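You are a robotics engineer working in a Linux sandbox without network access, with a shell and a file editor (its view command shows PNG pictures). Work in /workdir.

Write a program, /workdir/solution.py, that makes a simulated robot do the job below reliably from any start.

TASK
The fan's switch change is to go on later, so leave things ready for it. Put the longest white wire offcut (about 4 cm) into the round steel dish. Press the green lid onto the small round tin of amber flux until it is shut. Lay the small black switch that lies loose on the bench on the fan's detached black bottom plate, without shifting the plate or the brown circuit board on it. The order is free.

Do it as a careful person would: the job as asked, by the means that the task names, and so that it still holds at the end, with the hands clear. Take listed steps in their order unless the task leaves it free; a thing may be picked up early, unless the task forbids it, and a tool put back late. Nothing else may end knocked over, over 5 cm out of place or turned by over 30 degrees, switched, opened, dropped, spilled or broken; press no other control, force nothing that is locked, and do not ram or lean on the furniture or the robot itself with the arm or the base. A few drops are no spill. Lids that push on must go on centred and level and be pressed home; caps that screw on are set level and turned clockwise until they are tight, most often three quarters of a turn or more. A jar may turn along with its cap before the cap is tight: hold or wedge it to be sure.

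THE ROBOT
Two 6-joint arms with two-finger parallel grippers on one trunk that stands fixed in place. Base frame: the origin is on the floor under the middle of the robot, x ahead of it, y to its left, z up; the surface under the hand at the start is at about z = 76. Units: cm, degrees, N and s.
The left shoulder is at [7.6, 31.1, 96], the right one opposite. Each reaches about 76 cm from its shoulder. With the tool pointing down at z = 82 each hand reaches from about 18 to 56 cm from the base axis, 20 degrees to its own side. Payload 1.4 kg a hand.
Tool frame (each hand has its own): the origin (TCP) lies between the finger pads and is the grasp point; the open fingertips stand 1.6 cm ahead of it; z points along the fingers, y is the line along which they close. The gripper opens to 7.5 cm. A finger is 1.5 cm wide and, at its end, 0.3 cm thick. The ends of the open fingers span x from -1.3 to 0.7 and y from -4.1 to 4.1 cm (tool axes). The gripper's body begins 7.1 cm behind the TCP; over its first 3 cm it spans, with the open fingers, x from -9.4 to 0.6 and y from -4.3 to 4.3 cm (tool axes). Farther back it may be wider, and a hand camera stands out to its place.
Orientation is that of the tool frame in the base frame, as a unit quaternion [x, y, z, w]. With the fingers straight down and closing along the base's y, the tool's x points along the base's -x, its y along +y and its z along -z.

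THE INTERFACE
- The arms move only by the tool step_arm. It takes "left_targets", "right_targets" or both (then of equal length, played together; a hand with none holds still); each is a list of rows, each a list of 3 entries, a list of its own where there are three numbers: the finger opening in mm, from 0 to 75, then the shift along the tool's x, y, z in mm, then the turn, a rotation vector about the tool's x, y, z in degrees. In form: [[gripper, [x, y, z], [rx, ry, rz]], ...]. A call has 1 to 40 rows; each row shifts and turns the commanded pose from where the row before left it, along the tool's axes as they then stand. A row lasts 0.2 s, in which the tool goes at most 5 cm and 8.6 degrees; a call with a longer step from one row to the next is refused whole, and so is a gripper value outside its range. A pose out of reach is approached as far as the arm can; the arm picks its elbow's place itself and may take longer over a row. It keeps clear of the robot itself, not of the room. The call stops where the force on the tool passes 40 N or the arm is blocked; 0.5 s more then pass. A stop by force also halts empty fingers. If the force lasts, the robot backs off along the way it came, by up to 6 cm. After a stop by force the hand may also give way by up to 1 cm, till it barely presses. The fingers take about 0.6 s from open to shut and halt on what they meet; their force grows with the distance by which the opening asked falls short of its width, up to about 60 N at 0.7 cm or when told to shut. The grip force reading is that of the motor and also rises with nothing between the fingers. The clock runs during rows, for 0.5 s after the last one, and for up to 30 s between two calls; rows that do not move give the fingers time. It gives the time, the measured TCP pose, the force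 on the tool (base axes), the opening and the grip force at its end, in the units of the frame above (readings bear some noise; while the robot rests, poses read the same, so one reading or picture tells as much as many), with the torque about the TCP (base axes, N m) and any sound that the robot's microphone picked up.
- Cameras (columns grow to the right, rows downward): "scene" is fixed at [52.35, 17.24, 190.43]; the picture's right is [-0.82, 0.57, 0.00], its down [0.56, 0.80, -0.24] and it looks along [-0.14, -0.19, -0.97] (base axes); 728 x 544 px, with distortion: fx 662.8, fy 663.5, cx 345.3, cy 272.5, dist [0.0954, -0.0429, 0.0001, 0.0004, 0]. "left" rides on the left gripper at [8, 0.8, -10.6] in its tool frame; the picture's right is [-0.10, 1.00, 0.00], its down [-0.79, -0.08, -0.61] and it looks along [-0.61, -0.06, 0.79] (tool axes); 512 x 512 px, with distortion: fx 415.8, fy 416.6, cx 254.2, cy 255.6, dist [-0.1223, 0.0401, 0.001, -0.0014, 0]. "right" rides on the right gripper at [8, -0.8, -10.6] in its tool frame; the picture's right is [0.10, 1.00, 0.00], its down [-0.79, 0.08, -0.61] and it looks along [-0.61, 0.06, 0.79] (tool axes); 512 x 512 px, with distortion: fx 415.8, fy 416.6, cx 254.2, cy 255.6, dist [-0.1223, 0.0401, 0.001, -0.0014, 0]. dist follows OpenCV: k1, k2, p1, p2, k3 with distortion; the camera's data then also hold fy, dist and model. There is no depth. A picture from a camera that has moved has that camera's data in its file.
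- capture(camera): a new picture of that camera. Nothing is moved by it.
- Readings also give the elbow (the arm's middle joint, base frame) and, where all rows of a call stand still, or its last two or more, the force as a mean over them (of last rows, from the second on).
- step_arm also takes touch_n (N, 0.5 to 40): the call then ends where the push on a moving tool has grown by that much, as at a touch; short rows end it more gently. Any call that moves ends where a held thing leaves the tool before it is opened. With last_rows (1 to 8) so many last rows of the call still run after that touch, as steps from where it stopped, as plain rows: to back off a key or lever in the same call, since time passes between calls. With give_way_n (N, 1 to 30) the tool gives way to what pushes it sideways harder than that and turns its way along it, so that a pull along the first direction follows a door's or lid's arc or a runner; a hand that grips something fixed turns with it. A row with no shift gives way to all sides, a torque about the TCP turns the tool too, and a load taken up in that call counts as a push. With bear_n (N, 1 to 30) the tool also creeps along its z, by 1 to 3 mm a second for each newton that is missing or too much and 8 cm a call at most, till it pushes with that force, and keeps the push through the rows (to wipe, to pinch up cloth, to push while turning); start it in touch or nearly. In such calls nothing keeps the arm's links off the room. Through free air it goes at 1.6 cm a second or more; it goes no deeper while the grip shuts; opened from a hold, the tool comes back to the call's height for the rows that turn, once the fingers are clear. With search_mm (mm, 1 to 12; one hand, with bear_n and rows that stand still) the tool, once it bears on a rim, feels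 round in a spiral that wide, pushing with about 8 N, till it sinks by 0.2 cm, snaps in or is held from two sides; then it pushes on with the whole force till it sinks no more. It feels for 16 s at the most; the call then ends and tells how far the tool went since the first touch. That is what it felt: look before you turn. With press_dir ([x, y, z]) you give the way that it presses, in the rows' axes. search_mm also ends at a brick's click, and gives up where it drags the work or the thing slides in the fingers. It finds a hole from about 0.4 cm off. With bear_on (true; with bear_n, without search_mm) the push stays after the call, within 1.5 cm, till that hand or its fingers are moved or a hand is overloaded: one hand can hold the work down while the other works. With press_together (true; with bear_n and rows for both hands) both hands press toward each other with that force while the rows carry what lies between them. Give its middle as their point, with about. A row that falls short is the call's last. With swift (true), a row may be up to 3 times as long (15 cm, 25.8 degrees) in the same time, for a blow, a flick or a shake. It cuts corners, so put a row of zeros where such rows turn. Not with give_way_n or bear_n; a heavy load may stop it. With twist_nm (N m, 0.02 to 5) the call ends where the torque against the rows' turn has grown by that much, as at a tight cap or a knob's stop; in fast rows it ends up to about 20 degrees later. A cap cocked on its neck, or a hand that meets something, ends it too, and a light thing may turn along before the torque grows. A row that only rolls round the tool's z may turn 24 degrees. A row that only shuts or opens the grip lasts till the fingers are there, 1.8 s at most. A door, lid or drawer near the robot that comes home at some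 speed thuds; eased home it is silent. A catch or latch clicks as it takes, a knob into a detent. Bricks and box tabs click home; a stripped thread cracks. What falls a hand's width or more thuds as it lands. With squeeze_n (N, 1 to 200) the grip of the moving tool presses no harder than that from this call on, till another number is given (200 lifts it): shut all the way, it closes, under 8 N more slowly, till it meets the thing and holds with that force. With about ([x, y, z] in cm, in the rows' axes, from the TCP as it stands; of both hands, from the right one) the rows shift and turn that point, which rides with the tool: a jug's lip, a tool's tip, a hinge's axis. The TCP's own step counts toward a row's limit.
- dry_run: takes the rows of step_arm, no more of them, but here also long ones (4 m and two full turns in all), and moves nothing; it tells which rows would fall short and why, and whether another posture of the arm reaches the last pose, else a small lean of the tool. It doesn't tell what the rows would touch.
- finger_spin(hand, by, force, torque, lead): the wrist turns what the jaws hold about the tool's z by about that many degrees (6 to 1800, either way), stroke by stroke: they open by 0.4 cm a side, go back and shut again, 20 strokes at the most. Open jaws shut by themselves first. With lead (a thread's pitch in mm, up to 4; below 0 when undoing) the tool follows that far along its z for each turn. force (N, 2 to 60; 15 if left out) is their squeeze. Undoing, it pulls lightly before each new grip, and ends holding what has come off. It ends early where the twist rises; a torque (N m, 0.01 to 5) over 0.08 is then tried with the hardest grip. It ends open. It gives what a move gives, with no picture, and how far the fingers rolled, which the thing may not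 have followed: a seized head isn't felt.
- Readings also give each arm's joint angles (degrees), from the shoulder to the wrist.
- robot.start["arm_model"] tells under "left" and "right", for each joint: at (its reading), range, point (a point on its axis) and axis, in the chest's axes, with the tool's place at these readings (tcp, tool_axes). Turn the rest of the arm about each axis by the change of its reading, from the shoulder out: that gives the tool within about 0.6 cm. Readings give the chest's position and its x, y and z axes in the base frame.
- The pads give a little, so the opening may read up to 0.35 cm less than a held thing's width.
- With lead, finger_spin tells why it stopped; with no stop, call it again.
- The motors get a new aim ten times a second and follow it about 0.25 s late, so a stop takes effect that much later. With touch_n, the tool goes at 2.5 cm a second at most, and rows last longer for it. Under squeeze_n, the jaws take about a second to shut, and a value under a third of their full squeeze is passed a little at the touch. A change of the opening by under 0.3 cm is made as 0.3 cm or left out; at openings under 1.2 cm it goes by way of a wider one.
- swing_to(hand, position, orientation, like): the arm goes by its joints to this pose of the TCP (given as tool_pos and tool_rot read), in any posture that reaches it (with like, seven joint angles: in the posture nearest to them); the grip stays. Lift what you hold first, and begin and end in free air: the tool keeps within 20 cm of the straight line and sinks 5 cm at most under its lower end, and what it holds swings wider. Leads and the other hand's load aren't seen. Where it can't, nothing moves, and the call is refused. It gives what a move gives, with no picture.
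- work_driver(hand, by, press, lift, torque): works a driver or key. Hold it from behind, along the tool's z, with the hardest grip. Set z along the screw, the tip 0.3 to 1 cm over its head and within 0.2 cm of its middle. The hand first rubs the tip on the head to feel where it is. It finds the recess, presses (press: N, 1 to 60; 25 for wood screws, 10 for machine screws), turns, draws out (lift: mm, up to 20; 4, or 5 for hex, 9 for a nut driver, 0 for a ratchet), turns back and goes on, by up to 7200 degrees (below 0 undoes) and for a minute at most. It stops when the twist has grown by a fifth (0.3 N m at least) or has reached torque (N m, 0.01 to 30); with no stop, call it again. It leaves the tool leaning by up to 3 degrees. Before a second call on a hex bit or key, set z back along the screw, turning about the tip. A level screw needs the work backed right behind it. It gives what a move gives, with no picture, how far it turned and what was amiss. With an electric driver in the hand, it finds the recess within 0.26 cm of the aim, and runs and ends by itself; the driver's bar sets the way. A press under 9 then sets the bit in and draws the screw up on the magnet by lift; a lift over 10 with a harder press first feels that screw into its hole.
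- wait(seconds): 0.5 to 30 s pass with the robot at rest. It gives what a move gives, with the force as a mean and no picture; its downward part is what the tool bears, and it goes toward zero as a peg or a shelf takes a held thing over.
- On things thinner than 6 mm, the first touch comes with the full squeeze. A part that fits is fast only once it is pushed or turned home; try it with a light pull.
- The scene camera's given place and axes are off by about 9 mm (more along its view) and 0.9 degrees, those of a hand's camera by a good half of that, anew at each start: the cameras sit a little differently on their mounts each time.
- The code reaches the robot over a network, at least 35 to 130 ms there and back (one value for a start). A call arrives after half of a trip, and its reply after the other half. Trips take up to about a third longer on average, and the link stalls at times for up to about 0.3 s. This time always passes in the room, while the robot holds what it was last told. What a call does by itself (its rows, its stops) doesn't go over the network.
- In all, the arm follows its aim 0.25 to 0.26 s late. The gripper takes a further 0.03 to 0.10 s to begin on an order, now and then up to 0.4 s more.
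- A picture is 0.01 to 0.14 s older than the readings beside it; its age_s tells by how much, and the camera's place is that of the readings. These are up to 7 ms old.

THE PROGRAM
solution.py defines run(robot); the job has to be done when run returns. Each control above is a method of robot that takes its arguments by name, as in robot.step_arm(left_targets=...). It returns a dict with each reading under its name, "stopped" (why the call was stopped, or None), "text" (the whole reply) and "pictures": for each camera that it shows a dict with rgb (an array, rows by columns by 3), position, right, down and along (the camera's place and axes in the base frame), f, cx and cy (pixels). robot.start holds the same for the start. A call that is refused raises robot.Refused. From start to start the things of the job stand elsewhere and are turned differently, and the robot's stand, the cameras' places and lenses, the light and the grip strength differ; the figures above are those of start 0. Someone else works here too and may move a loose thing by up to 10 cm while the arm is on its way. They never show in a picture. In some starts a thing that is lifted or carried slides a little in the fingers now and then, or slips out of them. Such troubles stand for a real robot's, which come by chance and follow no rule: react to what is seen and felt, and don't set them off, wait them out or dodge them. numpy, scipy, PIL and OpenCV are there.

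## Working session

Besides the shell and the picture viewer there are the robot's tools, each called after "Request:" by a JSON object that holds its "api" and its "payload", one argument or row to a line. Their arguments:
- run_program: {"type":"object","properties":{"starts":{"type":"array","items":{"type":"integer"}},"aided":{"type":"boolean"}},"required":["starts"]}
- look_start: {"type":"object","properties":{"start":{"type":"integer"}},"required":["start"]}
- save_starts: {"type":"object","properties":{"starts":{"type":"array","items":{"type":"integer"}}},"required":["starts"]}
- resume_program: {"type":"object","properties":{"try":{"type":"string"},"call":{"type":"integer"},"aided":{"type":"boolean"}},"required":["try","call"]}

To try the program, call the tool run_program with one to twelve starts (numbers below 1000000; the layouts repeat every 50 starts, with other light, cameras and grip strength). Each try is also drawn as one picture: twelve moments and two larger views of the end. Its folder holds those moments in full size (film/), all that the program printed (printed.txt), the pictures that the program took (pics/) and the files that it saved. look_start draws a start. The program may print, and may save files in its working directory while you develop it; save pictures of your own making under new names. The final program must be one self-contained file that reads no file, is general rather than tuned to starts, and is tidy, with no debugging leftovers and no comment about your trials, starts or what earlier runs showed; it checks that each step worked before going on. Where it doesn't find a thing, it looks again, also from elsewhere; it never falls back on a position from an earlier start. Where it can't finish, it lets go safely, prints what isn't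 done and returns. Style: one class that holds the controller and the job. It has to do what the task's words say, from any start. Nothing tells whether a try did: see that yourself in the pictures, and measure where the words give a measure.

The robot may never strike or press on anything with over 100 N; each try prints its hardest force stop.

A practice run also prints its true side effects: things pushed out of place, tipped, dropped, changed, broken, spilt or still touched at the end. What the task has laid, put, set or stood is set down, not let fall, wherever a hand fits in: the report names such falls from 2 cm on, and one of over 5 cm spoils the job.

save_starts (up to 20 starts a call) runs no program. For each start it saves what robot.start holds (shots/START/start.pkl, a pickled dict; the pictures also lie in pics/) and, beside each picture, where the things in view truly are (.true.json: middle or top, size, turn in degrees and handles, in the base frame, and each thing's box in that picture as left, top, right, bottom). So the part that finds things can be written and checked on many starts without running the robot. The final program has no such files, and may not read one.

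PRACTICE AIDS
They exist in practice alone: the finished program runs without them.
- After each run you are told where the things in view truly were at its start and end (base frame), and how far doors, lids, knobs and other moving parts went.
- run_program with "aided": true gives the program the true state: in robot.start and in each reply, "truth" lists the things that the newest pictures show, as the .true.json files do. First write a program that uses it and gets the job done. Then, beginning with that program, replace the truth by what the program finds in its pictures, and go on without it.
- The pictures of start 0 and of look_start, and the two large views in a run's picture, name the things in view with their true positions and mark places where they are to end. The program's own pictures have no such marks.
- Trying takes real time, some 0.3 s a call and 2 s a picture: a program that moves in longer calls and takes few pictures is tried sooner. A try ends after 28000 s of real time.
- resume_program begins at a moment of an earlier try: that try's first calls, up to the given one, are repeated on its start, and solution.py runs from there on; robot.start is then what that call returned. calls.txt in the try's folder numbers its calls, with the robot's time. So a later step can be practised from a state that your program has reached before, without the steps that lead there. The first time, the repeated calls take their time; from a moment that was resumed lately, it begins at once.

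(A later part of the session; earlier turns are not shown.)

```bash
cd /workdir && cat src/vis1.py src/vis2.py
```

```text
def moved_view(view, shift, rotvec=(0.0, 0.0, 0.0)):
    return SimpleNamespace(**{**vars(view), "place": view.place + shift, "axes": turn(rotvec) @ view.axes})


def log_grey(view, blur=0.8):
    return cv2.GaussianBlur(np.log(view.grey + 10), (0, 0), blur)


def fit_camera_mount(view, opening):
    """Correct a hand camera's pose (given in tool axes) by the fingers that it sees."""
    points, tangents = polyline(FINGER + [0, opening / 2, 0], 0.2)
    points, tangents = np.vstack([points, points * MIRROR]), np.vstack([-tangents, tangents * MIRROR])
    image = log_grey(view)
    span = np.arange(-1.8, 1.81, 0.2)
    shifts = np.stack(np.meshgrid(span, span, span), axis=-1).reshape(-1, 3)
    pixels, normals = edge_pixels(view, points[None, ::2] - shifts[:, None], tangents[None, ::2])
    shift = shifts[np.clip(edge_strength(image, pixels, normals, 4), -0.3, 0.3).mean(axis=1).argmax()]
    x, _, on_edge = fit_outline(view, image, lambda p: edge_pixels(moved_view(view, p[:3], p[3:]), points, tangents),
                                np.r_[shift, 0, 0, 0], np.repeat([0.5, 0.006], 3), (8, 4, 2), 0.04)
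    return moved_view(view, x[:3], x[3:]), on_edge.mean()


def hide(view, outline, border):
    pixels = outline.round().astype(np.int32)
    cv2.fillPoly(view.hidden, [pixels], 1.0)
    cv2.polylines(view.hidden, [pixels], True, 1.0, border)


def hide_gripper(view, position, axes, opening):
    outline = np.vstack([FINGER[0] + [-2.5, 0, -3], FINGER, FINGER[-1] + [0.1, 1.1, -1.5]]) + [0, opening / 2, 0]
    body = np.array([[0.7, -9, -5.5], [0.7, 0, -5.5], [0.7, 9, -5.5], [0.7, 9, -7.5], [0.7, -9, -7.5], [0.7, -9, -5.5]])
    for shape in (outline, outline * MIRROR, body):
        hide(view, project(view, position + polyline(shape, 0.1)[0] @ axes.T), 5)
    view.hidden[int(0.85 * len(view.hidden)):] = 1.0


def circle(x, radius, height=0.0, count=96):
    """A circle round x[:3], tilted by x[3:5], and its direction (clockwise from above)."""
    angles = np.linspace(0, 2 * np.pi, count, endpoint=False)
    radial = np.column_stack([np.cos(angles), np.sin(angles), np.zeros(count)])
    axes = turn([x[3], x[4], 0.0])
    return x[:3] + (radius * radial + height * UP) @ axes.T, np.cross(radial, UP) @ axes.T


def normal_of(x):
    return turn([x[3], x[4], 0.0]) @ UP


def greenness(rgb):
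    return (rgb[..., 1] - 0.5 * (rgb[..., 0] + rgb[..., 2])) / (rgb.sum(axis=-1) + 40)


def lid_outline(view, x):
    """The lid's silhouette: at each bearing, the outermost of its profile's circles."""
    rings = [edge_pixels(view, *circle(x, radius, height)) for radius, height in LID_PROFILE]
    pixels, inward = np.array([ring[0] for ring in rings]), rings[1][1]
    outermost = (pixels * inward).sum(axis=2).argmin(axis=0)
    return pixels[outermost, np.arange(len(inward))], inward


def fit_lid(view, guess, leeway=(1.0, 1.0, 1.0, 0.08, 0.08)):
    """The lid's pose (middle of its lower edge, two tilts), and the share of its outline found."""
    image = greenness(cv2.GaussianBlur(view.rgb, (0, 0), 0.8))
    x, _, on_edge = fit_outline(view, image, lambda p: lid_outline(view, p), guess, np.array(leeway),
                                (16, 10, 5, 3, 2), 0.012)
    return x, on_edge.mean()


def fit_rim(view, guess, leeway, reaches):
    """The pose of the tin's bright rim, and the share of it found."""
    image = np.log(cv2.GaussianBlur(view.rgb[..., 1] + 2 * view.rgb[..., 2], (0, 0), 0.8) + 60)
    x, _, on_edge = fit_outline(view, image, lambda p: edge_pixels(view, *circle(p, RIM_RADIUS)), guess,
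                                np.array(leeway), reaches, 0.06, ridge=True)
    return x, on_edge.mean()


def plan_view(view, centre, half, cell, height):
    """The picture laid flat on the level `height` over the bench; rows run along x, columns along y."""
    xs, ys = (c + np.arange(-h, h + cell / 2, cell) for c, h in zip(centre[:2], np.broadcast_to(half, 2)))
    grid = np.stack(np.meshgrid(xs, ys, [BENCH_Z + height], indexing="ij"), axis=-1)[:, :, 0]
    pixels = project(view, grid)
    return SimpleNamespace(rgb=sample(view.rgb, pixels), seen=in_sight(view, pixels), grid=grid, cell=cell)


def stencil(plan, reach):
    span = np.arange(-round(reach / plan.cell), round(reach / plan.cell) + 1) * plan.cell
    return np.meshgrid(span, span, indexing="ij")


def mean_over(plan, image, shape, least=0.4):
    """The mean of the seen part of an image under a shape, at every place; NaN where too little is seen."""
    kernel, seen = (shape / shape.sum()).astype(np.float32), plan.seen.astype(np.float32)
    share = cv2.filter2D(seen, -1, kernel, borderType=cv2.BORDER_CONSTANT)
    total = cv2.filter2D(image.astype(np.float32) * seen, -1, kernel, borderType=cv2.BORDER_CONSTANT)
    return np.where(share > least, total / np.maximum(share, least), np.nan)


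def disc_and_surround(plan, image, radius, ring):
    """The mean over a disc, and the highest mean among eight sectors of a ring round it."""
    u, v = stencil(plan, ring[1])
    distance, sector = np.hypot(u, v), np.floor(np.arctan2(v, u) / (np.pi / 4)) % 8
    around = [mean_over(plan, image, (distance > ring[0]) & (distance < ring[1]) & (sector == k)) for k in range(8)]
    return mean_over(plan, image, distance < radius), np.fmax.reduce(around)


def edge_field(plan, faint, blur=0.8, sharp=False):
    """Each cell's edge direction as a doubled angle, so that it doesn't matter which side is brighter.

    With `sharp`, soft shadows and reflections are left out.
    """
    image = cv2.GaussianBlur(np.log(plan.rgb + 10), (0, 0), blur)
    if sharp:
        image -= cv2.GaussianBlur(image, (0, 0), 4 * blur)
    gx, gy = cv2.Sobel(image, cv2.CV_32F, 0, 1) / 8, cv2.Sobel(image, cv2.CV_32F, 1, 0) / 8
    weight = plan.seen / ((gx * gx + gy * gy).mean(axis=2) + faint ** 2)
    return [(part.mean(axis=2) * weight).astype(np.float32) for part in (gx * gx - gy * gy, 2 * gx * gy)]


def outline_score(plan, field, points, normals):
    """At every place: how well the edges follow an outline laid there (1 at best)."""
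    cells = np.round(points[:, :2] / plan.cell).astype(int)
    pad, doubled = np.abs(cells).max(), 2 * np.arctan2(normals[:, 1], normals[:, 0])
    score = 0.0
    for part, weights in zip(field, (np.cos(doubled), np.sin(doubled))):
        kernel = np.zeros((2 * pad + 1, 2 * pad + 1), np.float32)
        np.add.at(kernel, tuple((cells + pad).T), weights / len(points))
        score = score + cv2.filter2D(part, -1, kernel, borderType=cv2.BORDER_CONSTANT)
    return score


def peaks(plan, score, least, apart=3.0, count=5):
    """The best places of a score map, best first."""
    score, found = np.nan_to_num(score, nan=-9.0), []
    while len(found) < count and score.max() > least:
        place = plan.grid[np.unravel_index(score.argmax(), score.shape)]
        found.append(sighting(place, score=score.max()))
        score[np.linalg.norm(plan.grid - place, axis=-1) < apart] = -9.0
    return found


def sighting(position, yaw=0.0, score=0.0, foot=BENCH_Z, tilt=(0.0, 0.0)):
    """Where a thing stands (z is that of its foot), its heading, how well it was seen and how it seems tilted.

    It is `certain` to be there where the scene camera saw it arrive, and `tracked` once a hand camera has seen it.
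    """
    return SimpleNamespace(position=np.array([position[0], position[1], foot]), yaw=float(yaw), score=float(score),
                           tilt=np.array([tilt[0], tilt[1], 0.0]), certain=False, tracked=False)


def find_lid(view, centre, half):
    plan = plan_view(view, centre, half, 0.2, 0.6)
    red, green, blue = np.log(plan.rgb + 15).transpose(2, 0, 1)
    inside, around = disc_and_surround(plan, np.minimum(green - red, 3 * (green - blue)).clip(-0.1, 0.35), 2.7, (3.3, 4.3))
    return peaks(plan, inside - around, 0.08)


def find_tin(view, centre, half):
    """Round, amber things of the tin's size; glare can wash the amber out."""
    plan = plan_view(view, centre, np.add(half, 3.0), 0.2, RIM_HEIGHT)
    red, green, blue = np.log(plan.rgb + 15).transpose(2, 0, 1)
    inside, around = disc_and_surround(plan, np.minimum(red - blue, 2 * (green - blue)).clip(0.0, 0.6), 2.4, (2.9, 3.9))
    warm = disc_and_surround(plan, red - green, 2.4, (2.9, 3.9))[0] > 0.0
    rim = circle(np.zeros(5), RIM_RADIUS)[0]
    return peaks(plan, warm * (outline_score(plan, edge_field(plan, 0.08), rim, rim) + 0.5 * (inside - around)), 0.4)


def find_wire(view, centre, half):
    """Straight pale bars of the offcut's length and thickness; its thin tail is left out."""
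    plan = plan_view(view, centre, half, 0.08, WIRE_RADIUS)
    image = cv2.GaussianBlur(np.log(plan.rgb[..., 1:].mean(axis=2) + 15), (0, 0), 0.8)
    image = cv2.morphologyEx(image, cv2.MORPH_OPEN, np.ones((3, 3), np.uint8))
    ridge = cv2.morphologyEx(image, cv2.MORPH_TOPHAT, cv2.getStructuringElement(cv2.MORPH_ELLIPSE, (13, 13)))
    crest = cv2.dilate(ridge, np.ones((15, 15), np.uint8))
    bars = (ridge > 0.48 * crest) & (ridge > 0.08) & plan.seen
    _, labels, stats, _ = cv2.connectedComponentsWithStats(bars.astype(np.uint8))
    found = []
    for label in np.flatnonzero(np.abs(stats[:, cv2.CC_STAT_AREA] * plan.cell ** 2 - 1.7) < 1.0):
        points = plan.grid[labels == label][:, :2]
        spread, directions = np.linalg.eigh(np.cov(points.T))
        width, length = np.sqrt(12 * spread)
        if abs(length - WIRE_LENGTH) < 0.7 and 0.25 < width < 0.7:
            found.append(sighting(points.mean(axis=0), heading(directions[:, 1]), ridge[labels == label].mean()))
    return sorted(found, key=lambda seen: -seen.score)


def find_switch(view, centre, half):
    """Small things that stand out from the bare bench all round them."""
    plan = plan_view(view, centre, np.add(half, 3.0), 0.15, 0.6)
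    grey = cv2.GaussianBlur(plan.rgb.mean(axis=2), (0, 0), 0.7)
    ground = cv2.medianBlur(np.where(plan.seen, grey, np.median(grey[plan.seen]) if plan.seen.any() else 0).astype(np.uint8), 27)
    contrast = np.abs(np.log((grey + 10) / (ground + 10.0)))
    inside, around = disc_and_surround(plan, (contrast - 0.15).clip(0, 0.5), 1.4, (2.0, 3.0))
    score = inside.clip(0, 0.12) + 0.1 * inside - 4 * around
    return peaks(plan, np.where((np.abs(plan.grid[..., :2] - centre[:2]) <= half).all(axis=-1), score, 0), 0.01, count=8)


def find_changes(view, earlier, centre, half):
    """Small patches in which two pictures of a fixed camera differ."""
    plan, before = (plan_view(picture, centre, half, 0.2, 1.0) for picture in (view, earlier))
    change = cv2.GaussianBlur(np.log((plan.rgb + 25) / (before.rgb + 25)), (0, 0), 0.8)
    change = np.abs(change - cv2.GaussianBlur(change, (0, 0), 8)).max(axis=2)
    disc = np.hypot(*stencil(plan, 1.6)) < 1.6
    return peaks(plan, mean_over(plan, (change - 0.06).clip(0, 0.2), disc), 0.018, apart=4.0, count=8)


def placed(points, x):
    """Points of a model that stands at x[:3] and heads x[3] degrees."""
    return x[:3] + np.asarray(points, float) @ turn(np.radians(x[3]) * UP).T


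def shape_outline(view, parts, place, yaw):
    """The edges of convex parts as this camera sees them on the level of `place`, and their normals."""
    lines = []
    for part in parts:
        corners = placed(part, np.r_[place, yaw])
        flat = view.place + (corners - view.place) * ((place[2] - view.place[2]) / (corners[:, 2:] - view.place[2]))
        hull = cv2.convexHull((flat - place)[:, :2].astype(np.float32))[:, 0]
        lines.append(polyline(np.vstack([hull, hull[:1]]), 0.08))
    points, tangents = (np.vstack(part) for part in zip(*lines))
    return points, tangents[:, ::-1] * [1, -1]


def match_shape(view, parts, middle, half, yaws):
    """Place and heading of a small thing whose middle lies within `half` of this one, seen from close by."""
    plan = plan_view(view, middle, half + 2.0, 0.045, middle[2] - BENCH_Z)
    field = edge_field(plan, 0.02, 1.0, sharp=True)
    within = np.linalg.norm(plan.grid - middle, axis=-1) < half
    found = [sighting(middle)]
    for yaw in yaws:
        score = within * outline_score(plan, field, *shape_outline(view, parts, middle, yaw))
        found += [sighting(seen.position, yaw, seen.score) for seen in peaks(plan, score, 0.0, count=1)]
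    return max(found, key=lambda seen: seen.score)


def match_wire(view, foot, half, yaws=range(0, 180, 5)):
    return match_shape(view, [WIRE_SHAPE], foot + WIRE_RADIUS * UP, half, yaws)


def match_switch(view, foot, half, yaws=range(-180, 180, 5)):
    """The best match among the ways in which the switch can rest."""
    found = []
    for roll, dip, weight in SWITCH_RESTS:
        axes = Rotation.from_euler("xy", [roll, dip], degrees=True)
        body, cover, flange, button = (axes.apply(part) for part in SWITCH_PARTS)
        tops = [part[np.argsort(-part[:, 2])[:4]] for part in (body if roll else cover, flange)]
        found.append(match_shape(view, [body, button] + tops, foot + SWITCH_MIDDLE * UP, half, yaws))
        found[-1].score *= weight
    return max(found, key=lambda seen: seen.score)


def find_dish(view, centre, half):
    """Round rims of the dish's size."""
    plan = plan_view(view, centre, np.add(half, DISH_RADIUS), 0.2, DISH_HEIGHT)
    rim = circle(np.zeros(5), DISH_RADIUS)[0]
    return peaks(plan, outline_score(plan, edge_field(plan, 0.04), rim, rim), 0.3, apart=8.0)


def find_plate(view, centre, half):
    """The black plate by its outline; the brown board on it tells which way round it lies."""
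    plan = plan_view(view, centre, np.add(half, 11.0), 0.3, PLATE_OUTLINE[0, 2])
    field, (points, tangents) = edge_field(plan, 0.12), polyline(PLATE_OUTLINE, 0.3)
    found = []
    for yaw in range(-180, 180, 3):
        pose = np.array([0, 0, 0, yaw])
        score = outline_score(plan, field, placed(points, pose), placed(np.cross(tangents, UP), pose))
        for seen in peaks(plan, score, 0.35, count=1):
            marks = [sample(view.rgb, project(view, placed(polyline(line, 0.2)[0], np.r_[seen.position, yaw])))
                     for line in (BOARD_LINE, HOUSING_LINE)]
            brown, black = (np.median(np.log((rgb[:, 0] + 10) / (rgb[:, 1] + 10))) for rgb in marks)
            found.append(sighting(seen.position, yaw, seen.score + np.clip(brown - black, -0.15, 0.15)))
    return sorted(found, key=lambda seen: -seen.score)[:1]


def match_housing(view, plate, half):
    """The plate's pose from close by, by its housing's corner and vents; their size tells how far off they are."""
    middle = np.array([-6.0, 5.4, CLEAR_PATCH[2]])
    lines = [polyline(HOUSING_CORNER, 0.15)] + [polyline(vent, 0.07) for vent in VENTS]
    points, tangents = (np.vstack(part) for part in zip(*lines))
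    found = [sighting(plate.position, plate.yaw)]
    for rise in np.arange(-1.5, 2.1, 0.25):
        plan = plan_view(view, placed(middle, np.r_[plate.position, plate.yaw]), half + 3.0, 0.07, middle[2] + rise)
        field = edge_field(plan, 0.05, 0.8)
        for yaw in plate.yaw + np.arange(-12, 13, 3):
            pose = np.array([0, 0, 0, yaw])
            score = outline_score(plan, field, placed(points - middle, pose), placed(np.cross(tangents, UP), pose))
            for seen in peaks(plan, score, 0.0, count=1):
                found.append(sighting(seen.position - placed(middle, pose), yaw, seen.score, BENCH_Z + rise))
    return max(found, key=lambda seen: seen.score)
```

```bash
cd /workdir && cat src/vis3.py src/arm.py
```

```text
def spot_wire(view, near, half):
    if near.tracked:
        best = match_wire(view, near.position, half, near.yaw + np.arange(-9, 10, 3))
        return best if best.score > 0.55 else None
    return next((seen for seen in find_wire(view, near.position, half + WIRE_LENGTH / 2) if seen.score > 0.3), None)


def spot_switch(view, near, half):
    if near.tracked:
        best = match_switch(view, near.position, half, near.yaw + np.arange(-15, 16, 5))
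        return best if best.score > 0.28 else None
    places = [seen.position for seen in find_switch(view, near.position, half)[:3]] + [near.position]
    best = max((match_switch(view, place, 2.0) for place in places), key=lambda seen: seen.score)
    return best if best.score > 0.38 else None


def spot_lid(view, near, half):
    places = [near.position] + [seen.position for seen in find_lid(view, near.position, half + 3.0)[:2]]
    x, found = max((fit_lid(view, np.r_[place, 0, 0]) for place in places), key=lambda fit: fit[1])
    return sighting(x, 0.0, found, x[2], x[3:]) if found > 0.6 else None


def spot_tin(view, near, half):
    places = [near.position] + [seen.position for seen in find_tin(view, near.position, half)[:2]]
    fits = [fit_rim(view, np.r_[place + RIM_HEIGHT * UP, near.tilt[:2]], (1.0, 1.0, 0.6, 0.01, 0.01), (12, 8, 4, 2))
            for place in places]
    x, found = max(fits, key=lambda fit: fit[1])
    return sighting(x, 0.0, found, x[2] - RIM_HEIGHT, x[3:]) if found > 0.3 else None


def spot_dish(view, near, half):
    return next((seen for seen in find_dish(view, near.position, half) if seen.score > 0.36), None)


def spot_plate(view, near, half):
    seen = match_housing(view, near, half)
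    return seen if seen.score > 0.45 else None


def kind(find, spot, area, radius, height, hollow=0.0, opening=3.0, width=0.0):
    """How a thing is found from afar and spotted from close by, the room that it takes, and how it is held."""
    return SimpleNamespace(**locals())


KINDS = {"plate": kind(find_plate, spot_plate, FAR_AREA, 10.5, 4.0),
         "dish": kind(find_dish, spot_dish, FAR_AREA, 7.5, DISH_HEIGHT, hollow=5.5),
         "lid": kind(find_lid, spot_lid, NEAR_AREA, 2.9, 0.8, opening=7.5, width=5.8),
         "tin": kind(find_tin, spot_tin, NEAR_AREA, 2.7, RIM_HEIGHT),
         "wire": kind(find_wire, spot_wire, NEAR_AREA, 2.0, 0.4, opening=2.0, width=0.4),
         "switch": kind(find_switch, spot_switch, NEAR_AREA, 1.8, 1.5, opening=3.2, width=1.2)}




def arm_pose(model, joints):
    """Fingertip positions, tool axes and Jacobians (chest's axes) for rows of joint angles in degrees."""
    rotation, shift = np.tile(np.eye(3), (len(joints), 1, 1)), np.zeros((len(joints), 3))
    hinges = []
    for axis, point, angle in zip(model["axis"], model["point"], np.radians(joints - model["at"]).T):
        axis, point = rotation @ axis, rotation @ point + shift
        hinge = turn(axis * angle[:, None])
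        rotation, shift = hinge @ rotation, point + np.einsum("nij,nj->ni", hinge, shift - point)
        hinges.append((axis, point))
    axes = rotation @ np.transpose(model["tool_axes"])
    tips = rotation @ model["tcp"] + shift + axes @ TIP
    return tips, axes, np.stack([np.hstack([np.cross(axis, tips - point), 20 * axis]) for axis, point in hinges], axis=-1)


def arm_strain(model, tip, axes):
    """How near its limits the arm is with the fingertips at `tip` (chest's axes), for rows of tool axes.

    0 is at ease; out of reach is infinite.
    """
    joints = np.tile(np.array(model["at"], float), (len(axes), 1))
    joints[:, 0] += model["axis"][0][2] * wrap(heading(tip - model["point"][0]) - heading(np.subtract(model["point"][4], model["point"][0])))
    joints[:, -1] = 0.0
    low, high = np.transpose(model["range"])
    for _ in range(25):
        tips, now, jacobian = arm_pose(model, joints)
        error = np.hstack([tip - tips, 20 * turn_between(now, axes)])[..., None]
        across = np.swapaxes(jacobian, 1, 2)
        step = np.degrees(np.linalg.solve(across @ jacobian + np.eye(7), across @ error)[..., 0])
        joints = np.clip(joints + step / np.maximum(np.abs(step).max(axis=1, keepdims=True) / 25, 1), low, high)
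    room = np.minimum(joints - low, high - joints)
    room[:, 3] = (room[:, 3] - 12) / 2
    room = room[:, high > low].min(axis=1)
    return np.where((np.abs(error).max(axis=(1, 2)) < 0.1) & (room > 2), (np.maximum(20 - room, 0) / 10) ** 2, np.inf)


def hand_points(tip, axes, opening):
    """Points that span the hand's bulk, for rows of tool axes."""
    finger = FINGER_BULK + [0, opening / 2, 0]
    return tip + (np.vstack([finger, finger * MIRROR, CAMERA_BULK]) - TIP) @ np.swapaxes(axes, -1, -2)
```

```bash
cd /workdir && cat src/job.py; cat inj.py; cat src/devtail.py
```

```text
def combinations(*angles):
    return [grid.ravel() for grid in np.meshgrid(*angles)]


def yaw_of(axes):
    return heading(axes[:, 1]) - 90.0


def pitch_of(axes):
    return float(np.degrees(np.arcsin(-axes[2, 0])))


def slant(axes):
    """The way back along the fingers that rises by one."""
    return axes[:, 2] / axes[2, 2]


def gap(a, b):
    """The level distance between places."""
    return np.linalg.norm((a - b)[..., :2], axis=-1)


class Setback(Exception):
    """A step didn't go as it should; the job looks again and has another try."""


class OutOfReach(Setback):
    """This hand has no safe way to the place."""


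class Job:
    """Drives the two arms, and does the job with them. Poses are those of the fingertips."""

    def __init__(self, robot):
        self.robot = robot
        self.reading = dict(robot.start)
        self.chest = np.array(robot.start["chest position"])
        self.models = robot.start["arm_model"]
        self.aim = {hand: self.pose(hand) for hand in SIDES}
        self.opening = {hand: self.width(hand) for hand in SIDES}
        self.mounts = {hand: self.calibrate(hand, robot.start["pictures"][hand]) for hand in SIDES}
        self.parked = set()
        self.things = {}
        self.last_survey = None
        self.strays = {}
        self.misses = {name: [] for name in KINDS}
        self.load = None
        self.done = set()
        self.open_tin = None
        self.covered = False
        self.snapped = False

    # The job

    def run(self):
        steps = {"wire": (self.stow_wire, "the white wire offcut is not in the dish"),
                 "switch": (self.lay_switch, "the switch is not on the bottom plate"),
                 "lid": (self.shut_tin, "the flux tin is not shut")}
        faults = {}
        for name in list(steps) * TRIES:
            if name not in self.done:
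                step, fault = steps[name]
                try:
                    self.tidy_up()
                    self.survey()
                    step()
                    self.done.add(name)
                except (Setback, self.robot.Refused) as setback:
                    faults[name] = f"{fault} ({setback})"
        self.tidy_up()
        undone = [fault for name, fault in faults.items() if name not in self.done]
        print("Not done: " + "; ".join(undone) if undone else "Done.")

    def stow_wire(self):
        hand = self.carrier("dish")
        if self.lies_on("wire", "dish"):
            return
        self.fetch(hand, "wire", self.wire_grips)
        axes = self.drop_axes(hand, "dish")
        self.bring(hand, "dish", axes, -3.0, 6.3)
        self.sight("dish", self.look(hand), 5.0)
        self.set_down(hand, self.goal("dish") - along(yaw_of(axes)), axes)
        self.confirm(hand, "wire", "dish")

    def lay_switch(self):
        hand = self.carrier("plate")
        if self.lies_on("switch", "plate"):
            return
        self.fetch(hand, "switch", self.switch_grips)
        axes = self.drop_axes(hand, "plate")
        self.bring(hand, "plate", axes, -3.0, 7.3)
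        self.sight("plate", self.look(hand), 5.0)
        self.set_down(hand, self.goal("plate"), axes)
        self.confirm(hand, "switch", "plate")

    def shut_tin(self):
        if self.snapped:
            return
        self.need("lid")
        lid = self.things["lid"].position
        self.covered = self.open_tin is not None and gap(lid, self.open_tin) < 4.5
        if self.covered:
            self.things["tin"] = sighting(self.open_tin)
            self.relay(self.nearer_hand(lid), "lid", self.lid_grips)
            raise Setback("the lid sat askew on the tin")
        self.need("tin")
        self.open_tin = self.things["tin"].position
        hand = min(SIDES, key=lambda side: gap(self.shoulder(side), self.open_tin) / 4
                   + min(self.seating_grips(side, self.things["lid"])[1].min(), MOST_EFFORT))
        self.fetch(hand, "lid", self.seating_grips, self.lid_grips)
        self.seat_lid(hand)
        for _ in range(2):
            self.press_lid(hand)
            if self.snapped:
                return
        raise Setback("the lid didn't snap home")

    def confirm(self, hand, name, holder):
        """See from close by that a thing lies in the dish, or on the plate."""
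        axes = self.aim[hand][1]
        for back, height in ((2.0, 4.5), (0.5, 7.0), (3.5, 6.0)):
            self.go(hand, self.goal(holder) + height * UP - back * along(yaw_of(axes)), axes)
            view = self.look(hand)
            seen = KINDS[holder].spot(view, self.things[holder], 5.0)
            if seen:
                self.things[holder] = seen
                match, half = (match_wire, 4.2) if name == "wire" else (match_switch, 1.8)
                if match(view, self.goal(holder), half).score > 0.34:
                    return
        raise Setback(f"the {name} wasn't seen where it belongs")

    def lies_on(self, name, holder):
        """Whether the scene camera has seen a thing arrive in the dish, or on the plate."""
        return name in self.strays and gap(self.strays[name], self.things[holder].position) < KINDS[holder].radius - 1.0

    def tidy_up(self):
        """Put back whatever is held, and take both hands clear of the bench."""
        for attempt in range(4):
            try:
                if self.load and self.holding():
                    hand, (place, axes) = self.load.hand, self.load.home
                    if attempt:
                        place = self.clear_spot()
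                        axes = tool_axes(self.bearing(hand, place), 8.0)
                    self.set_down(hand, place, axes)
                self.load = None
                for hand in SIDES:
                    self.park(hand)
                return
            except (Setback, self.robot.Refused):
                continue

    # Finding things

    def survey(self):
        """Find things in the scene camera, the large ones first, so that their parts aren't taken for small ones."""
        view = make_view(self.robot.capture(camera="scene")["pictures"]["scene"])
        self.things = {}
        for name, body in KINDS.items():
            if name == "lid" or name not in self.done:
                found = [seen for seen in body.find(view, *body.area) if all(
                    gap(seen.position, other.position) > KINDS[key].radius for key, other in self.things.items())]
                if found:
                    self.things[name] = max(found, key=lambda seen: self.promise(name, seen))
        if self.last_survey:
            self.follow_strays(view, *self.last_survey)
        self.last_survey = view, {name: thing.position for name, thing in self.things.items()}

    def follow_strays(self, view, earlier, places):
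        """A small thing that has left its place lies where else the picture has changed, on whatever ground."""
        changes = [seen.position for seen in find_changes(view, earlier, *FAR_AREA)]
        loose = [places[name] for name in ("lid", "tin", "wire", "switch") if name in places]
        fresh = [change for change in changes if all(gap(change, place) > 4.0 for place in loose)]
        for name in {"wire", "switch"} - self.done:
            if fresh and name in places and any(gap(change, places[name]) < 3.0 for change in changes):
                self.strays[name] = fresh[0]
            if name in self.strays and self.looks_in_vain(name, self.strays[name]) < 2:
                self.things[name] = sighting(self.strays[name])
                self.things[name].certain = True

    def promise(self, name, seen):
        """A find counts for less where a hand has looked in vain, and toward the borders of the search."""
        middle, half = KINDS[name].area
        outlying = np.linalg.norm(np.maximum(np.abs(seen.position[:2] - middle) - 0.75 * half, 0))
        return seen.score * 0.4 ** self.looks_in_vain(name, seen.position) * np.exp(-outlying / 6)

    def looks_in_vain(self, name, place):
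        return sum(gap(missed, place) < 4.0 for missed in self.misses[name])

    def need(self, name):
        if name not in self.things or len(self.misses[name]) >= 3:
            self.search(name)

    def search(self, name):
        """Look for a thing with the hand cameras, all over the bench."""
        self.misses[name] = []
        self.things.pop(name, None)
        for hand, side in SIDES.items():
            for x, y in ((30, 24), (30, 8), (46, 8), (46, 24)):
                near = sighting((x, side * y))
                axes = tool_axes(self.bearing(hand, near.position), 10.0)
                self.travel(hand, np.array([x + 3.0, side * y, TRAVEL_Z]), axes)
                seen = KINDS[name].spot(self.look(hand), near, 12.0)
                if seen:
                    self.things[name] = seen
                    self.park(hand)
                    return
            self.park(hand)
        raise Setback(f"the {name} wasn't found")

    def sight(self, name, view, half):
        """Spot a thing in a hand's view, within `half` of its last place."""
        near = self.things[name]
        seen = KINDS[name].spot(view, near, half)
        if seen is None or gap(seen.position, near.position) > half:
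            if not near.tracked:
                self.misses[name].append(near.position)
            raise Setback(f"the {name} isn't where it was")
        seen.tracked = True
        self.things[name] = seen
        return seen

    def visit(self, hand, name):
        """Look at a thing from above, and shift all that the scene camera found into line with this hand."""
        place = self.things[name].position
        roll, pitch = combinations((0, -30, 30), (0, 10, 20, 30))
        axes = tool_axes(self.bearing(hand, place) + roll, pitch)
        back = 4.0 if self.looks_in_vain(name, place) else 1.0
        try:
            axes = self.choose(hand, name, place + 9.0 * UP, axes, pitch / 20 + np.abs(roll) / 30)
            self.travel(hand, place + (8.0 + back) * slant(axes) - back * along(yaw_of(axes)), axes)
        except Setback:
            self.misses[name].append(place)
            raise
        shift = (self.sight(name, self.look(hand), 9.0).position - place) * [1, 1, 0]
        for key, other in self.things.items():
            if key != name:
                other.position = other.position + shift

    def goal(self, name):
        """The point of a thing on which the job lays another."""
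        thing = self.things[name]
        if name == "plate":
            return placed(CLEAR_PATCH, np.r_[thing.position, thing.yaw])
        return thing.position + (DISH_FLOOR if name == "dish" else RIM_HEIGHT) * UP

    # Choosing hands and grips

    def shoulder(self, hand):
        return self.chest + self.models[hand]["point"][0]

    def bearing(self, hand, place):
        return heading(place - self.shoulder(hand))

    def nearer_hand(self, place):
        return min(SIDES, key=lambda hand: gap(self.shoulder(hand), place))

    def carrier(self, holder):
        self.need(holder)
        return self.nearer_hand(self.goal(holder))

    def overlap(self, points, ignore):
        """How far any of these points (rows of them) come into the room that other things take, or the robot."""
        x, y, z = np.moveaxis(points, -1, 0)
        depths = [np.zeros_like(z), np.minimum(ROBOT_FRONT - x, ROBOT_TOP - z)]
        if "plate" in self.things:
            depths += [np.minimum(self.things["plate"].position[1] - offset - y, BENCH_Z + height - z)
                       for offset, height in CLUTTER]
        for name, thing in self.things.items():
            if name not in ignore:
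                body, distance = KINDS[name], gap(points, thing.position)
                inside = np.minimum(body.radius - distance, distance - body.hollow if body.hollow else np.inf)
                depths.append(np.minimum(inside + 1.2, BENCH_Z + body.height + 0.8 - z))
        return np.max(depths, axis=(0, -1))

    def strain(self, hand, tip, axes):
        return arm_strain(self.models[hand], tip - self.chest, axes)

    def effort(self, hand, name, tip, axes):
        """For rows of tool axes: how hard it is to come down to a thing with the fingertips at `tip`."""
        strain = np.maximum(self.strain(hand, tip, axes), self.strain(hand, tip + 5.0 * UP, axes))
        ignore = () if name == "dish" else ("lid", "tin") if name == "lid" and self.covered else (name,)
        opening = KINDS["lid" if name == "tin" else name].opening
        return strain + 6.0 * self.overlap(hand_points(tip, axes, opening), ignore)

    def choose(self, hand, name, tip, axes, cost):
        cost = cost + self.effort(hand, name, tip, axes)
        if cost.min() > MOST_EFFORT:
            raise OutOfReach(f"the {hand} hand has no safe way to the {name}")
        return axes[cost.argmin()]

    def wire_grips(self, hand, wire):
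        """Fingers across the wire; it turns into line as they shut."""
        flip, skew, pitch, lean = combinations((0, 180), (0, -12, 12, -25, 25), (-15, -8, 0, 8, 15, 22, 30), (0, -8, 8))
        cost = (skew / 15) ** 2 + ((pitch - 5) / 20) ** 2 + (lean / 6) ** 2
        return tool_axes(wire.yaw + flip + skew, pitch, lean), cost

    def switch_grips(self, hand, switch):
        """Fingers on the switch's flange, pitched so that it won't come down on the plate button first."""
        flip, skew, pitch, lean = combinations((0, 180), (0, -10, 10), (-15, -8, 0, 8, 15, 22, 30), (0, -8, 8))
        pitch_change = pitch_of(self.drop_axes(self.carrier("plate"), "plate")) - pitch
        dip = SWITCH_DIP + np.where(flip, pitch_change, -pitch_change)
        cost = (np.maximum(dip - 20, 0) / 6) ** 2 + (np.minimum(dip, 0) / 12) ** 2
        cost += (skew / 8) ** 2 + ((pitch - 12) / 20) ** 2 + (lean / 6) ** 2
        return tool_axes(switch.yaw + flip + skew, pitch, lean), cost

    def lid_grips(self, hand, lid):
        roll, pitch = combinations(np.arange(-105, 106, 15), np.arange(0, 31, 5))
        return tool_axes(self.bearing(hand, lid.position) + roll, pitch), (roll / 70) ** 2 + (pitch / 17) ** 2

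    def seating_grips(self, hand, lid):
        """Grips on the lid that the arm can repeat over the tin, so that the lid arrives there level."""
        axes, cost = self.lid_grips(hand, lid)
        rim = self.goal("tin")
        at_tin = self.effort(hand, "tin", rim, self.swing(hand, lid.position, rim) @ axes)
        return axes, cost + at_tin + self.effort(hand, "lid", lid.position, axes) / 2

    def swing(self, hand, start, end):
        """The turn of the whole arm about its shoulder from one place to another."""
        return turn(np.radians(self.bearing(hand, end) - self.bearing(hand, start)) * UP)

    def drop_axes(self, hand, holder):
        place = self.goal(holder)
        bearing = self.bearing(hand, place)
        roll, pitch = combinations((0, -20, 20), np.arange(0, 41, 4))
        cost = (roll / 20) ** 2 + ((pitch - 10) / 25) ** 2
        return self.choose(hand, holder, place + 1.5 * along(bearing), tool_axes(bearing + roll, pitch), cost)
< truncated lines 330-430 >
...or _ in range(3):
            for height in (3.6, 2.6, 1.8):
                self.settle(hand, rim + height * UP - self.pose(hand)[1] @ self.load.foot, 0.12)
                lid, rim = self.lid_over_rim(hand, rim)
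                target = self.pose(hand)[0] + rim - lid[:3] + ((lid[:3] - rim) @ upright) * (upright - UP)
                askew = np.cross(normal_of(lid), upright)
                if height > 2.0 and np.linalg.norm(askew) > np.radians(4.0):
                    self.go(hand, self.aim[hand][0], turn(askew) @ self.aim[hand][1])
            self.lower(hand, target, 1.2)
            tip = self.pose(hand)[0]
            if gap(tip, target) < 0.25 or tip[2] < target[2] - 0.4:
                break
            self.nudge(hand, 6.0 * UP)
        else:
            raise Setback("the lid didn't come down centred")
        self.things["lid"] = sighting(rim, foot=rim[2] - 0.4)
        self.release(hand)

    def look_past_lid(self, hand):
        """A view in which the held lid is masked, and the lid's pose."""
        view, (tip, axes) = self.look(hand), self.pose(hand)
        guess = np.r_[tip + axes @ self.load.foot, self.things["tin"].tilt[:2]]
        lid, found = fit_lid(view, guess, (0.5, 0.5, 0.3, 0.08, 0.08))
        if found < 0.5:
            raise Setback("the lid has slipped in the fingers")
        self.load.foot = (lid[:3] - tip) @ axes
        hide(view, lid_outline(view, lid)[0], 7)
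        return view, lid

    def lid_over_rim(self, hand, rim):
        """The pose of the held lid, and the middle of the tin's rim as it shows beside the lid."""
        view, lid = self.look_past_lid(hand)
        x, found = fit_rim(view, np.r_[rim, self.things["tin"].tilt[:2]], (0.4, 0.4, 0.04, 0.002, 0.002), (8, 4, 2))
        if found < 0.12 and lid[2] - rim[2] > 2.2:
            raise Setback("the tin isn't under the lid")
        return lid, x[:3] if found > 0.18 else rim

    def press_lid(self, hand):
        """Press on the lid's middle with shut fingertips till it snaps home.

        A lid that lies off centre tips down where it overhangs, so it is also pushed toward its high side.
        """
        lid, axes = self.sight("lid", self.look(hand), 2.5), self.aim[hand][1]
        top = lid.position + KINDS["lid"].height * UP - axes @ [0.3, 0.0, 0.0]
        uphill = np.cross(UP, lid.tilt - self.things["tin"].tilt)
        tipped = np.linalg.norm(uphill) > np.radians(5.0)
        self.nudge(hand, 2.0 * UP)
        self.grip(hand, 0.0, 2 * SQUEEZE)
        self.go(hand, top + 1.2 * UP, axes)
        self.lower(hand, top, 1.5)
        centred = self.pose(hand)[0] + (0.6 * unit(uphill) if tipped else 0.0)
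        try:
            for depth in [0.0] * (4 if tipped else 0) + [0.35] * 34:
                if self.snapped or np.linalg.norm(self.force(hand)) > PRESS_FORCE:
                    break
                self.nudge(hand, 0.6 * (centred - self.pose(hand)[0]) * [1, 1, 0] - depth * UP)
        finally:
            self.go(hand, self.pose(hand)[0], axes, pace=1.0)
            self.nudge(hand, 3.5 * UP)

    # The arms

    def pose(self, hand):
        axes = Rotation.from_quat(self.reading[hand + "_tool_rot"]).as_matrix()
        return self.reading[hand + "_tool_pos"] + axes @ TIP, axes

    def width(self, hand):
        return self.reading[hand + "_gripper_width"]

    def force(self, hand):
        return self.reading[hand + "_wrist_force"]

    def command(self, hand, poses, **options):
        """Move the commanded pose through these poses, one a row."""
        rows, (tip, axes), before = [], self.aim[hand], self.pose(hand)
        lead, twist = tip - before[0], axes @ before[1].T
        for next_tip, next_axes in poses:
            shift = (next_tip - next_axes @ TIP - tip + axes @ TIP) @ axes
            rows.append([10.0 * self.opening[hand], (10 * shift).tolist(),
                         np.degrees(turn_between(axes, next_axes) @ axes).tolist()])
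            tip, axes = next_tip, next_axes
        reply = self.robot.step_arm(**{hand + "_targets": rows}, **options)
        self.reading.update(reply)
        self.parked.discard(hand)
        self.snapped |= "snap" in str(reply.get("heard"))
        after = self.pose(hand)
        if reply["stopped"] or gap(after[0], tip) > 7.0:
            self.aim[hand] = after
            raise Setback(reply["stopped"] or f"the {hand} arm didn't follow")
        if "as far as the arm can" in reply["text"]:
            self.aim[hand] = after[0] + lead, twist @ after[1]
            raise Setback(f"the {hand} arm fell short")
        self.aim[hand] = tip, axes

    def go(self, hand, tip, axes, pace=2.0, heights=None):
        """An eased move in a straight line, or at the `heights` asked for along it.

        The wrist rolls the way that keeps it off its limit.
        """
        start, start_axes = self.aim[hand]
        yaws = [self.bearing(hand, p) + wrap(yaw_of(a) - self.bearing(hand, p)) for p, a in (self.aim[hand], (tip, axes))]
        roll = np.radians(yaws[1] - yaws[0]) * UP
        bend = turn_between(start_axes, turn(-roll) @ axes)
        angle = np.degrees(np.linalg.norm(roll) + np.linalg.norm(bend))
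        count = int(np.ceil(max(np.linalg.norm(tip - start) / pace, angle / 5.5, 1)))
        shares = np.arange(1, count + 1) / count
        shares -= 0.4 * np.sin(2 * np.pi * shares) / (2 * np.pi)
        points = start + np.outer(shares, tip - start)
        if heights:
            points[:, 2] = heights(points)
        poses = [(point, turn(share * roll) @ turn(share * bend) @ start_axes) for point, share in zip(points, shares)]
        for first in range(0, count, 40):
            self.command(hand, poses[first:first + 40])

    def nudge(self, hand, shift):
        self.go(hand, self.aim[hand][0] + shift, self.aim[hand][1], pace=1.0)

    def settle(self, hand, tip, tolerance):
        """Come down to a point by the readings, making up for the arm's sag and friction."""
        for _ in range(5):
            error = tip - self.pose(hand)[0]
            if np.linalg.norm(error[:2]) < tolerance and error[2] > -0.25 - tolerance:
                break
            self.nudge(hand, np.r_[0.9 * error[:2], min(0.0, 0.7 * error[2])])

    def lower(self, hand, tip, beyond, steer=True):
        """Creep down over a point, at most `beyond` past it; tells whether something stopped the hand."""
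        heights, forces = [], []
        for _ in range(36):
            now = self.pose(hand)[0]
            if now[2] < tip[2] - beyond + 0.1:
                break
            if now[2] > self.aim[hand][0][2]:
                heights.append(now[2])
                forces.append(self.force(hand)[2])
            steps = 3 if now[2] < tip[2] + 1.6 else 5
            stalled = len(heights) > steps and heights[-1 - steps] - heights[-1] < 0.07 * steps
            if stalled or (forces and forces[-1] - min(forces) > 7.0):
                if steps > 3:
                    raise Setback("the hand met something on its way down")
                return True
            self.nudge(hand, np.r_[steer * np.clip(0.5 * (tip - now)[:2], -0.2, 0.2), -0.25])
        return False

    def grip(self, hand, opening, squeeze=None):
        self.opening[hand] = opening
        self.command(hand, [self.aim[hand]] * (2 if opening else 4), **({"squeeze_n": squeeze} if squeeze else {}))

    def travel(self, hand, tip, axes):
        """Take an empty hand somewhere, well over all that stands on the bench."""
        if self.aim[hand][0][2] < TRAVEL_Z:
            self.rise(hand)
        self.opening[hand] = 7.5
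        self.go(hand, np.r_[tip[:2], max(tip[2], TRAVEL_Z)], axes, pace=3.0)
        if tip[2] < TRAVEL_Z:
            self.go(hand, tip, axes)

    def rise(self, hand):
        """Straight up, or slanting where the arm wouldn't reach."""
        tip, axes = self.aim[hand]
        tops = [np.r_[tip[:2], TRAVEL_Z] + out * along(self.bearing(hand, tip)) for out in (0.0, -4.0, -8.0, 4.0)]
        self.go(hand, min(tops, key=lambda top: np.isinf(self.strain(hand, top, axes[None])[0])), axes, pace=3.0)

    def carry(self, hand, tip, axes):
        """Take the load somewhere: low over the bare bench, and rising in time for what stands on it."""
        start, start_axes = self.aim[hand]
        girth = KINDS[self.load.name].radius + 2.0

        def heights(points):
            slopes = [end[2] - gap(points, end) for end in (start, tip)]
            for name, thing in self.things.items():
                clearance = np.maximum(gap(points, thing.position) - KINDS[name].radius - girth, 0.0)
                slopes.append(BENCH_Z + KINDS[name].height + 2.2 - clearance)
            return np.maximum(np.max(slopes, axis=0), np.clip(self.load.home[0][2], BENCH_Z, BENCH_Z + 1.0) + 3.0)

        if heights(start) > start[2] + 0.5:
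            self.go(hand, np.r_[start[:2], heights(start)], start_axes)
        self.go(hand, tip, axes, heights=heights)
        if self.aim[hand][0][2] > tip[2] + 0.1:
            self.go(hand, tip, axes)
        if not self.holding():
            raise Setback(f"the {self.load.name} slipped out of the fingers")

    def park(self, hand):
        """Up and out to the side, clear of the scene camera's view and of the other arm."""
        if hand not in self.parked:
            self.travel(hand, PARK * [1, SIDES[hand], 1], tool_axes(20.0 * SIDES[hand]))
            if np.linalg.norm(self.aim[hand][0] - self.pose(hand)[0]) > 1.5:
                self.aim[hand] = self.pose(hand)
            self.parked.add(hand)

    # The hand cameras

    def calibrate(self, hand, picture):
        """A hand camera's true place and axes in the tool frame."""
        view, (tip, axes) = make_view(picture), self.pose(hand)
        view.place, view.axes = (view.place - tip) @ axes + TIP, axes.T @ view.axes
        return fit_camera_mount(view, self.width(hand))[0]

    def look(self, hand):
        view, (tip, axes) = make_view(self.robot.capture(camera=hand)["pictures"][hand]), self.pose(hand)
        view.place, view.axes = tip + axes @ (self.mounts[hand].place - TIP), axes @ self.mounts[hand].axes
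        hide_gripper(view, tip - axes @ TIP, axes, self.width(hand))
        return view


def run(robot):
    Job(robot).run()

# dev only: lets each thing go once during its first carry, to exercise the recovery
SHARE = @F@
_carry, _dropped = Job.carry, set()
def _faulty(self, hand, tip, axes):
    name = self.load.name
    if name in _dropped or name not in self.carried: return _carry(self, hand, tip, axes)
    _dropped.add(name); start = self.aim[hand][0]
    mid = tip if SHARE == 1 else np.r_[(start + SHARE * (tip - start))[:2], start[2]]
    _carry(self, hand, mid, axes if SHARE > .7 else self.aim[hand][1])
    self.grip(hand, min(7.5, self.width(hand) + 1.5)); self.grip(hand, 0.0)
    raise Setback('INJECTED drop of ' + name)
Job.carry = _faulty


import pickle, traceback, functools, time
np.set_printoptions(precision=2, suppress=True, linewidth=250)
class _Rec:
    def __init__(s, robot):
        s.r = robot; s.start = robot.start; s.Refused = robot.Refused; s.log = [('start', {}, dict(robot.start))]; s.truth = {}; s.t = 0; s.npic = 0
        s.f = open('trace.txt', 'w')
    def p(s, *a): print('%6.1f #%d' % (s.t, len(s.log) - 1), *a, file=s.f, flush=True)
    def __getattr__(s, name):
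        def call(**k):
            try: r = getattr(s.r, name)(**k)
            except s.Refused as e:
                s.p('REFUSED', name, e); raise
            s.log.append((name, k, dict(r))); s.t = r.get('time_s', s.t)
            for t in r.get('truth') or []: s.truth[t['name']] = t
            extra = [l for l in r['text'].split('\n') if name == 'step_arm' and not l.startswith(('left_', 'right_', 'time', 'chest', 'left j', 'right j'))]
            if extra: s.p('   !!', extra)
            return r
        return call
_N = {'wire': 'white wire offcut', 'lid': 'flux tin lid', 'tin': 'flux tin', 'switch': 'new power switch', 'dish': 'screw dish', 'plate': 'fan bottom plate'}
def _fmt(x):
    if isinstance(x, SimpleNamespace) and hasattr(x, 'score'): return '%s y%.0f s%.2f%s' % (x.position, x.yaw, x.score, ' t%s' % np.degrees(x.tilt[:2]) if x.tilt.any() else '')
    if isinstance(x, SimpleNamespace): return 'view'
    if isinstance(x, np.ndarray) and x.shape == (3, 3): return '<%.0f,%.0f,%.0f>' % (yaw_of(x), pitch_of(x), np.degrees(np.arcsin(x[2, 1])))
    if isinstance(x, np.ndarray) and x.size > 9 or callable(x): return '..'
    if isinstance(x, tuple): return ' '.join(_fmt(v) for v in x)
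    if isinstance(x, float): return '%.2f' % x
    return str(x)
def run(robot):
    R = _Rec(robot); notes = []; t0 = time.time()
    def wrap_(n, f):
        @functools.wraps(f)
        def g(self, *a, **k):
            try: r = f(self, *a, **k)
            except Exception as e:
                if not getattr(e, 'told', 0):
                    e.told = 1; R.p('XX', n, repr(e)); notes.append('%d:%s' % (len(R.log) - 1, str(e)[:45]))
                raise
            h = a[0] if a and isinstance(a[0], str) and a[0] in SIDES else None; x = ''
            if h: x = 'tip %s lag %.2f w %.2f F %.1f' % (self.pose(h)[0], (self.pose(h)[0] - self.aim[h][0])[2], self.width(h), self.force(h)[2])
            if n == 'sight' and _N[a[0]] in R.truth: t = R.truth[_N[a[0]]]; x += ' TRUE %s y%s t%s' % (t['centre'], t['yaw'], t['tilt'])
            if n in ('lid_over_rim', 'release', 'lower', 'press_lid') and 'flux tin lid' in R.truth and 'flux tin' in R.truth and gap(np.array(R.truth['flux tin lid']['centre']), np.array(R.truth['flux tin']['centre'])) < 4:
                x += ' TRUE lid-tin %s t%s' % (np.subtract(R.truth['flux tin lid']['centre'], R.truth['flux tin']['centre']), R.truth['flux tin lid']['tilt'])
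            if n == 'lid_over_rim': x += ' askew %.1f' % np.degrees(np.linalg.norm(np.cross(normal_of(r[0]), turn(self.things['tin'].tilt) @ UP)))
            if n == 'survey': x = '; '.join('%s %s' % (k_, _fmt(v)) for k_, v in self.things.items())
            if n == 'relay': notes.append('relay')
            R.p(n, *[_fmt(v) for v in a], '->', _fmt(r), x)
            return r
        return g
    for n in ['survey', 'sight', 'choose', 'lower', 'pick', 'release', 'lid_over_rim', 'press_lid', 'seat_lid', 'confirm', 'search', 'relay', 'carry', 'set_down', 'stow_wire', 'lay_switch', 'shut_tin', 'tidy_up']:
        if hasattr(Job, n): setattr(Job, n, wrap_(n, getattr(Job, n)))
    def spy(n):
        f = globals()[n]
        def g(*a):
            r = f(*a)
            if len(a) == 3 and a[1][2] > 77: R.p('  ', n, _fmt(r))
            return r
        globals()[n] = g
    spy('match_wire'); spy('match_switch')
    try: Job(R).run()
    except Exception: traceback.print_exc(file=R.f); print('CRASH', traceback.format_exc()[-300:])
    finally:
        print(notes, 't', R.t, 'calls', len(R.log), 'real %.0f' % (time.time() - t0)); R.f.close(); pickle.dump(R.log, open('log.pkl', 'wb'))
```

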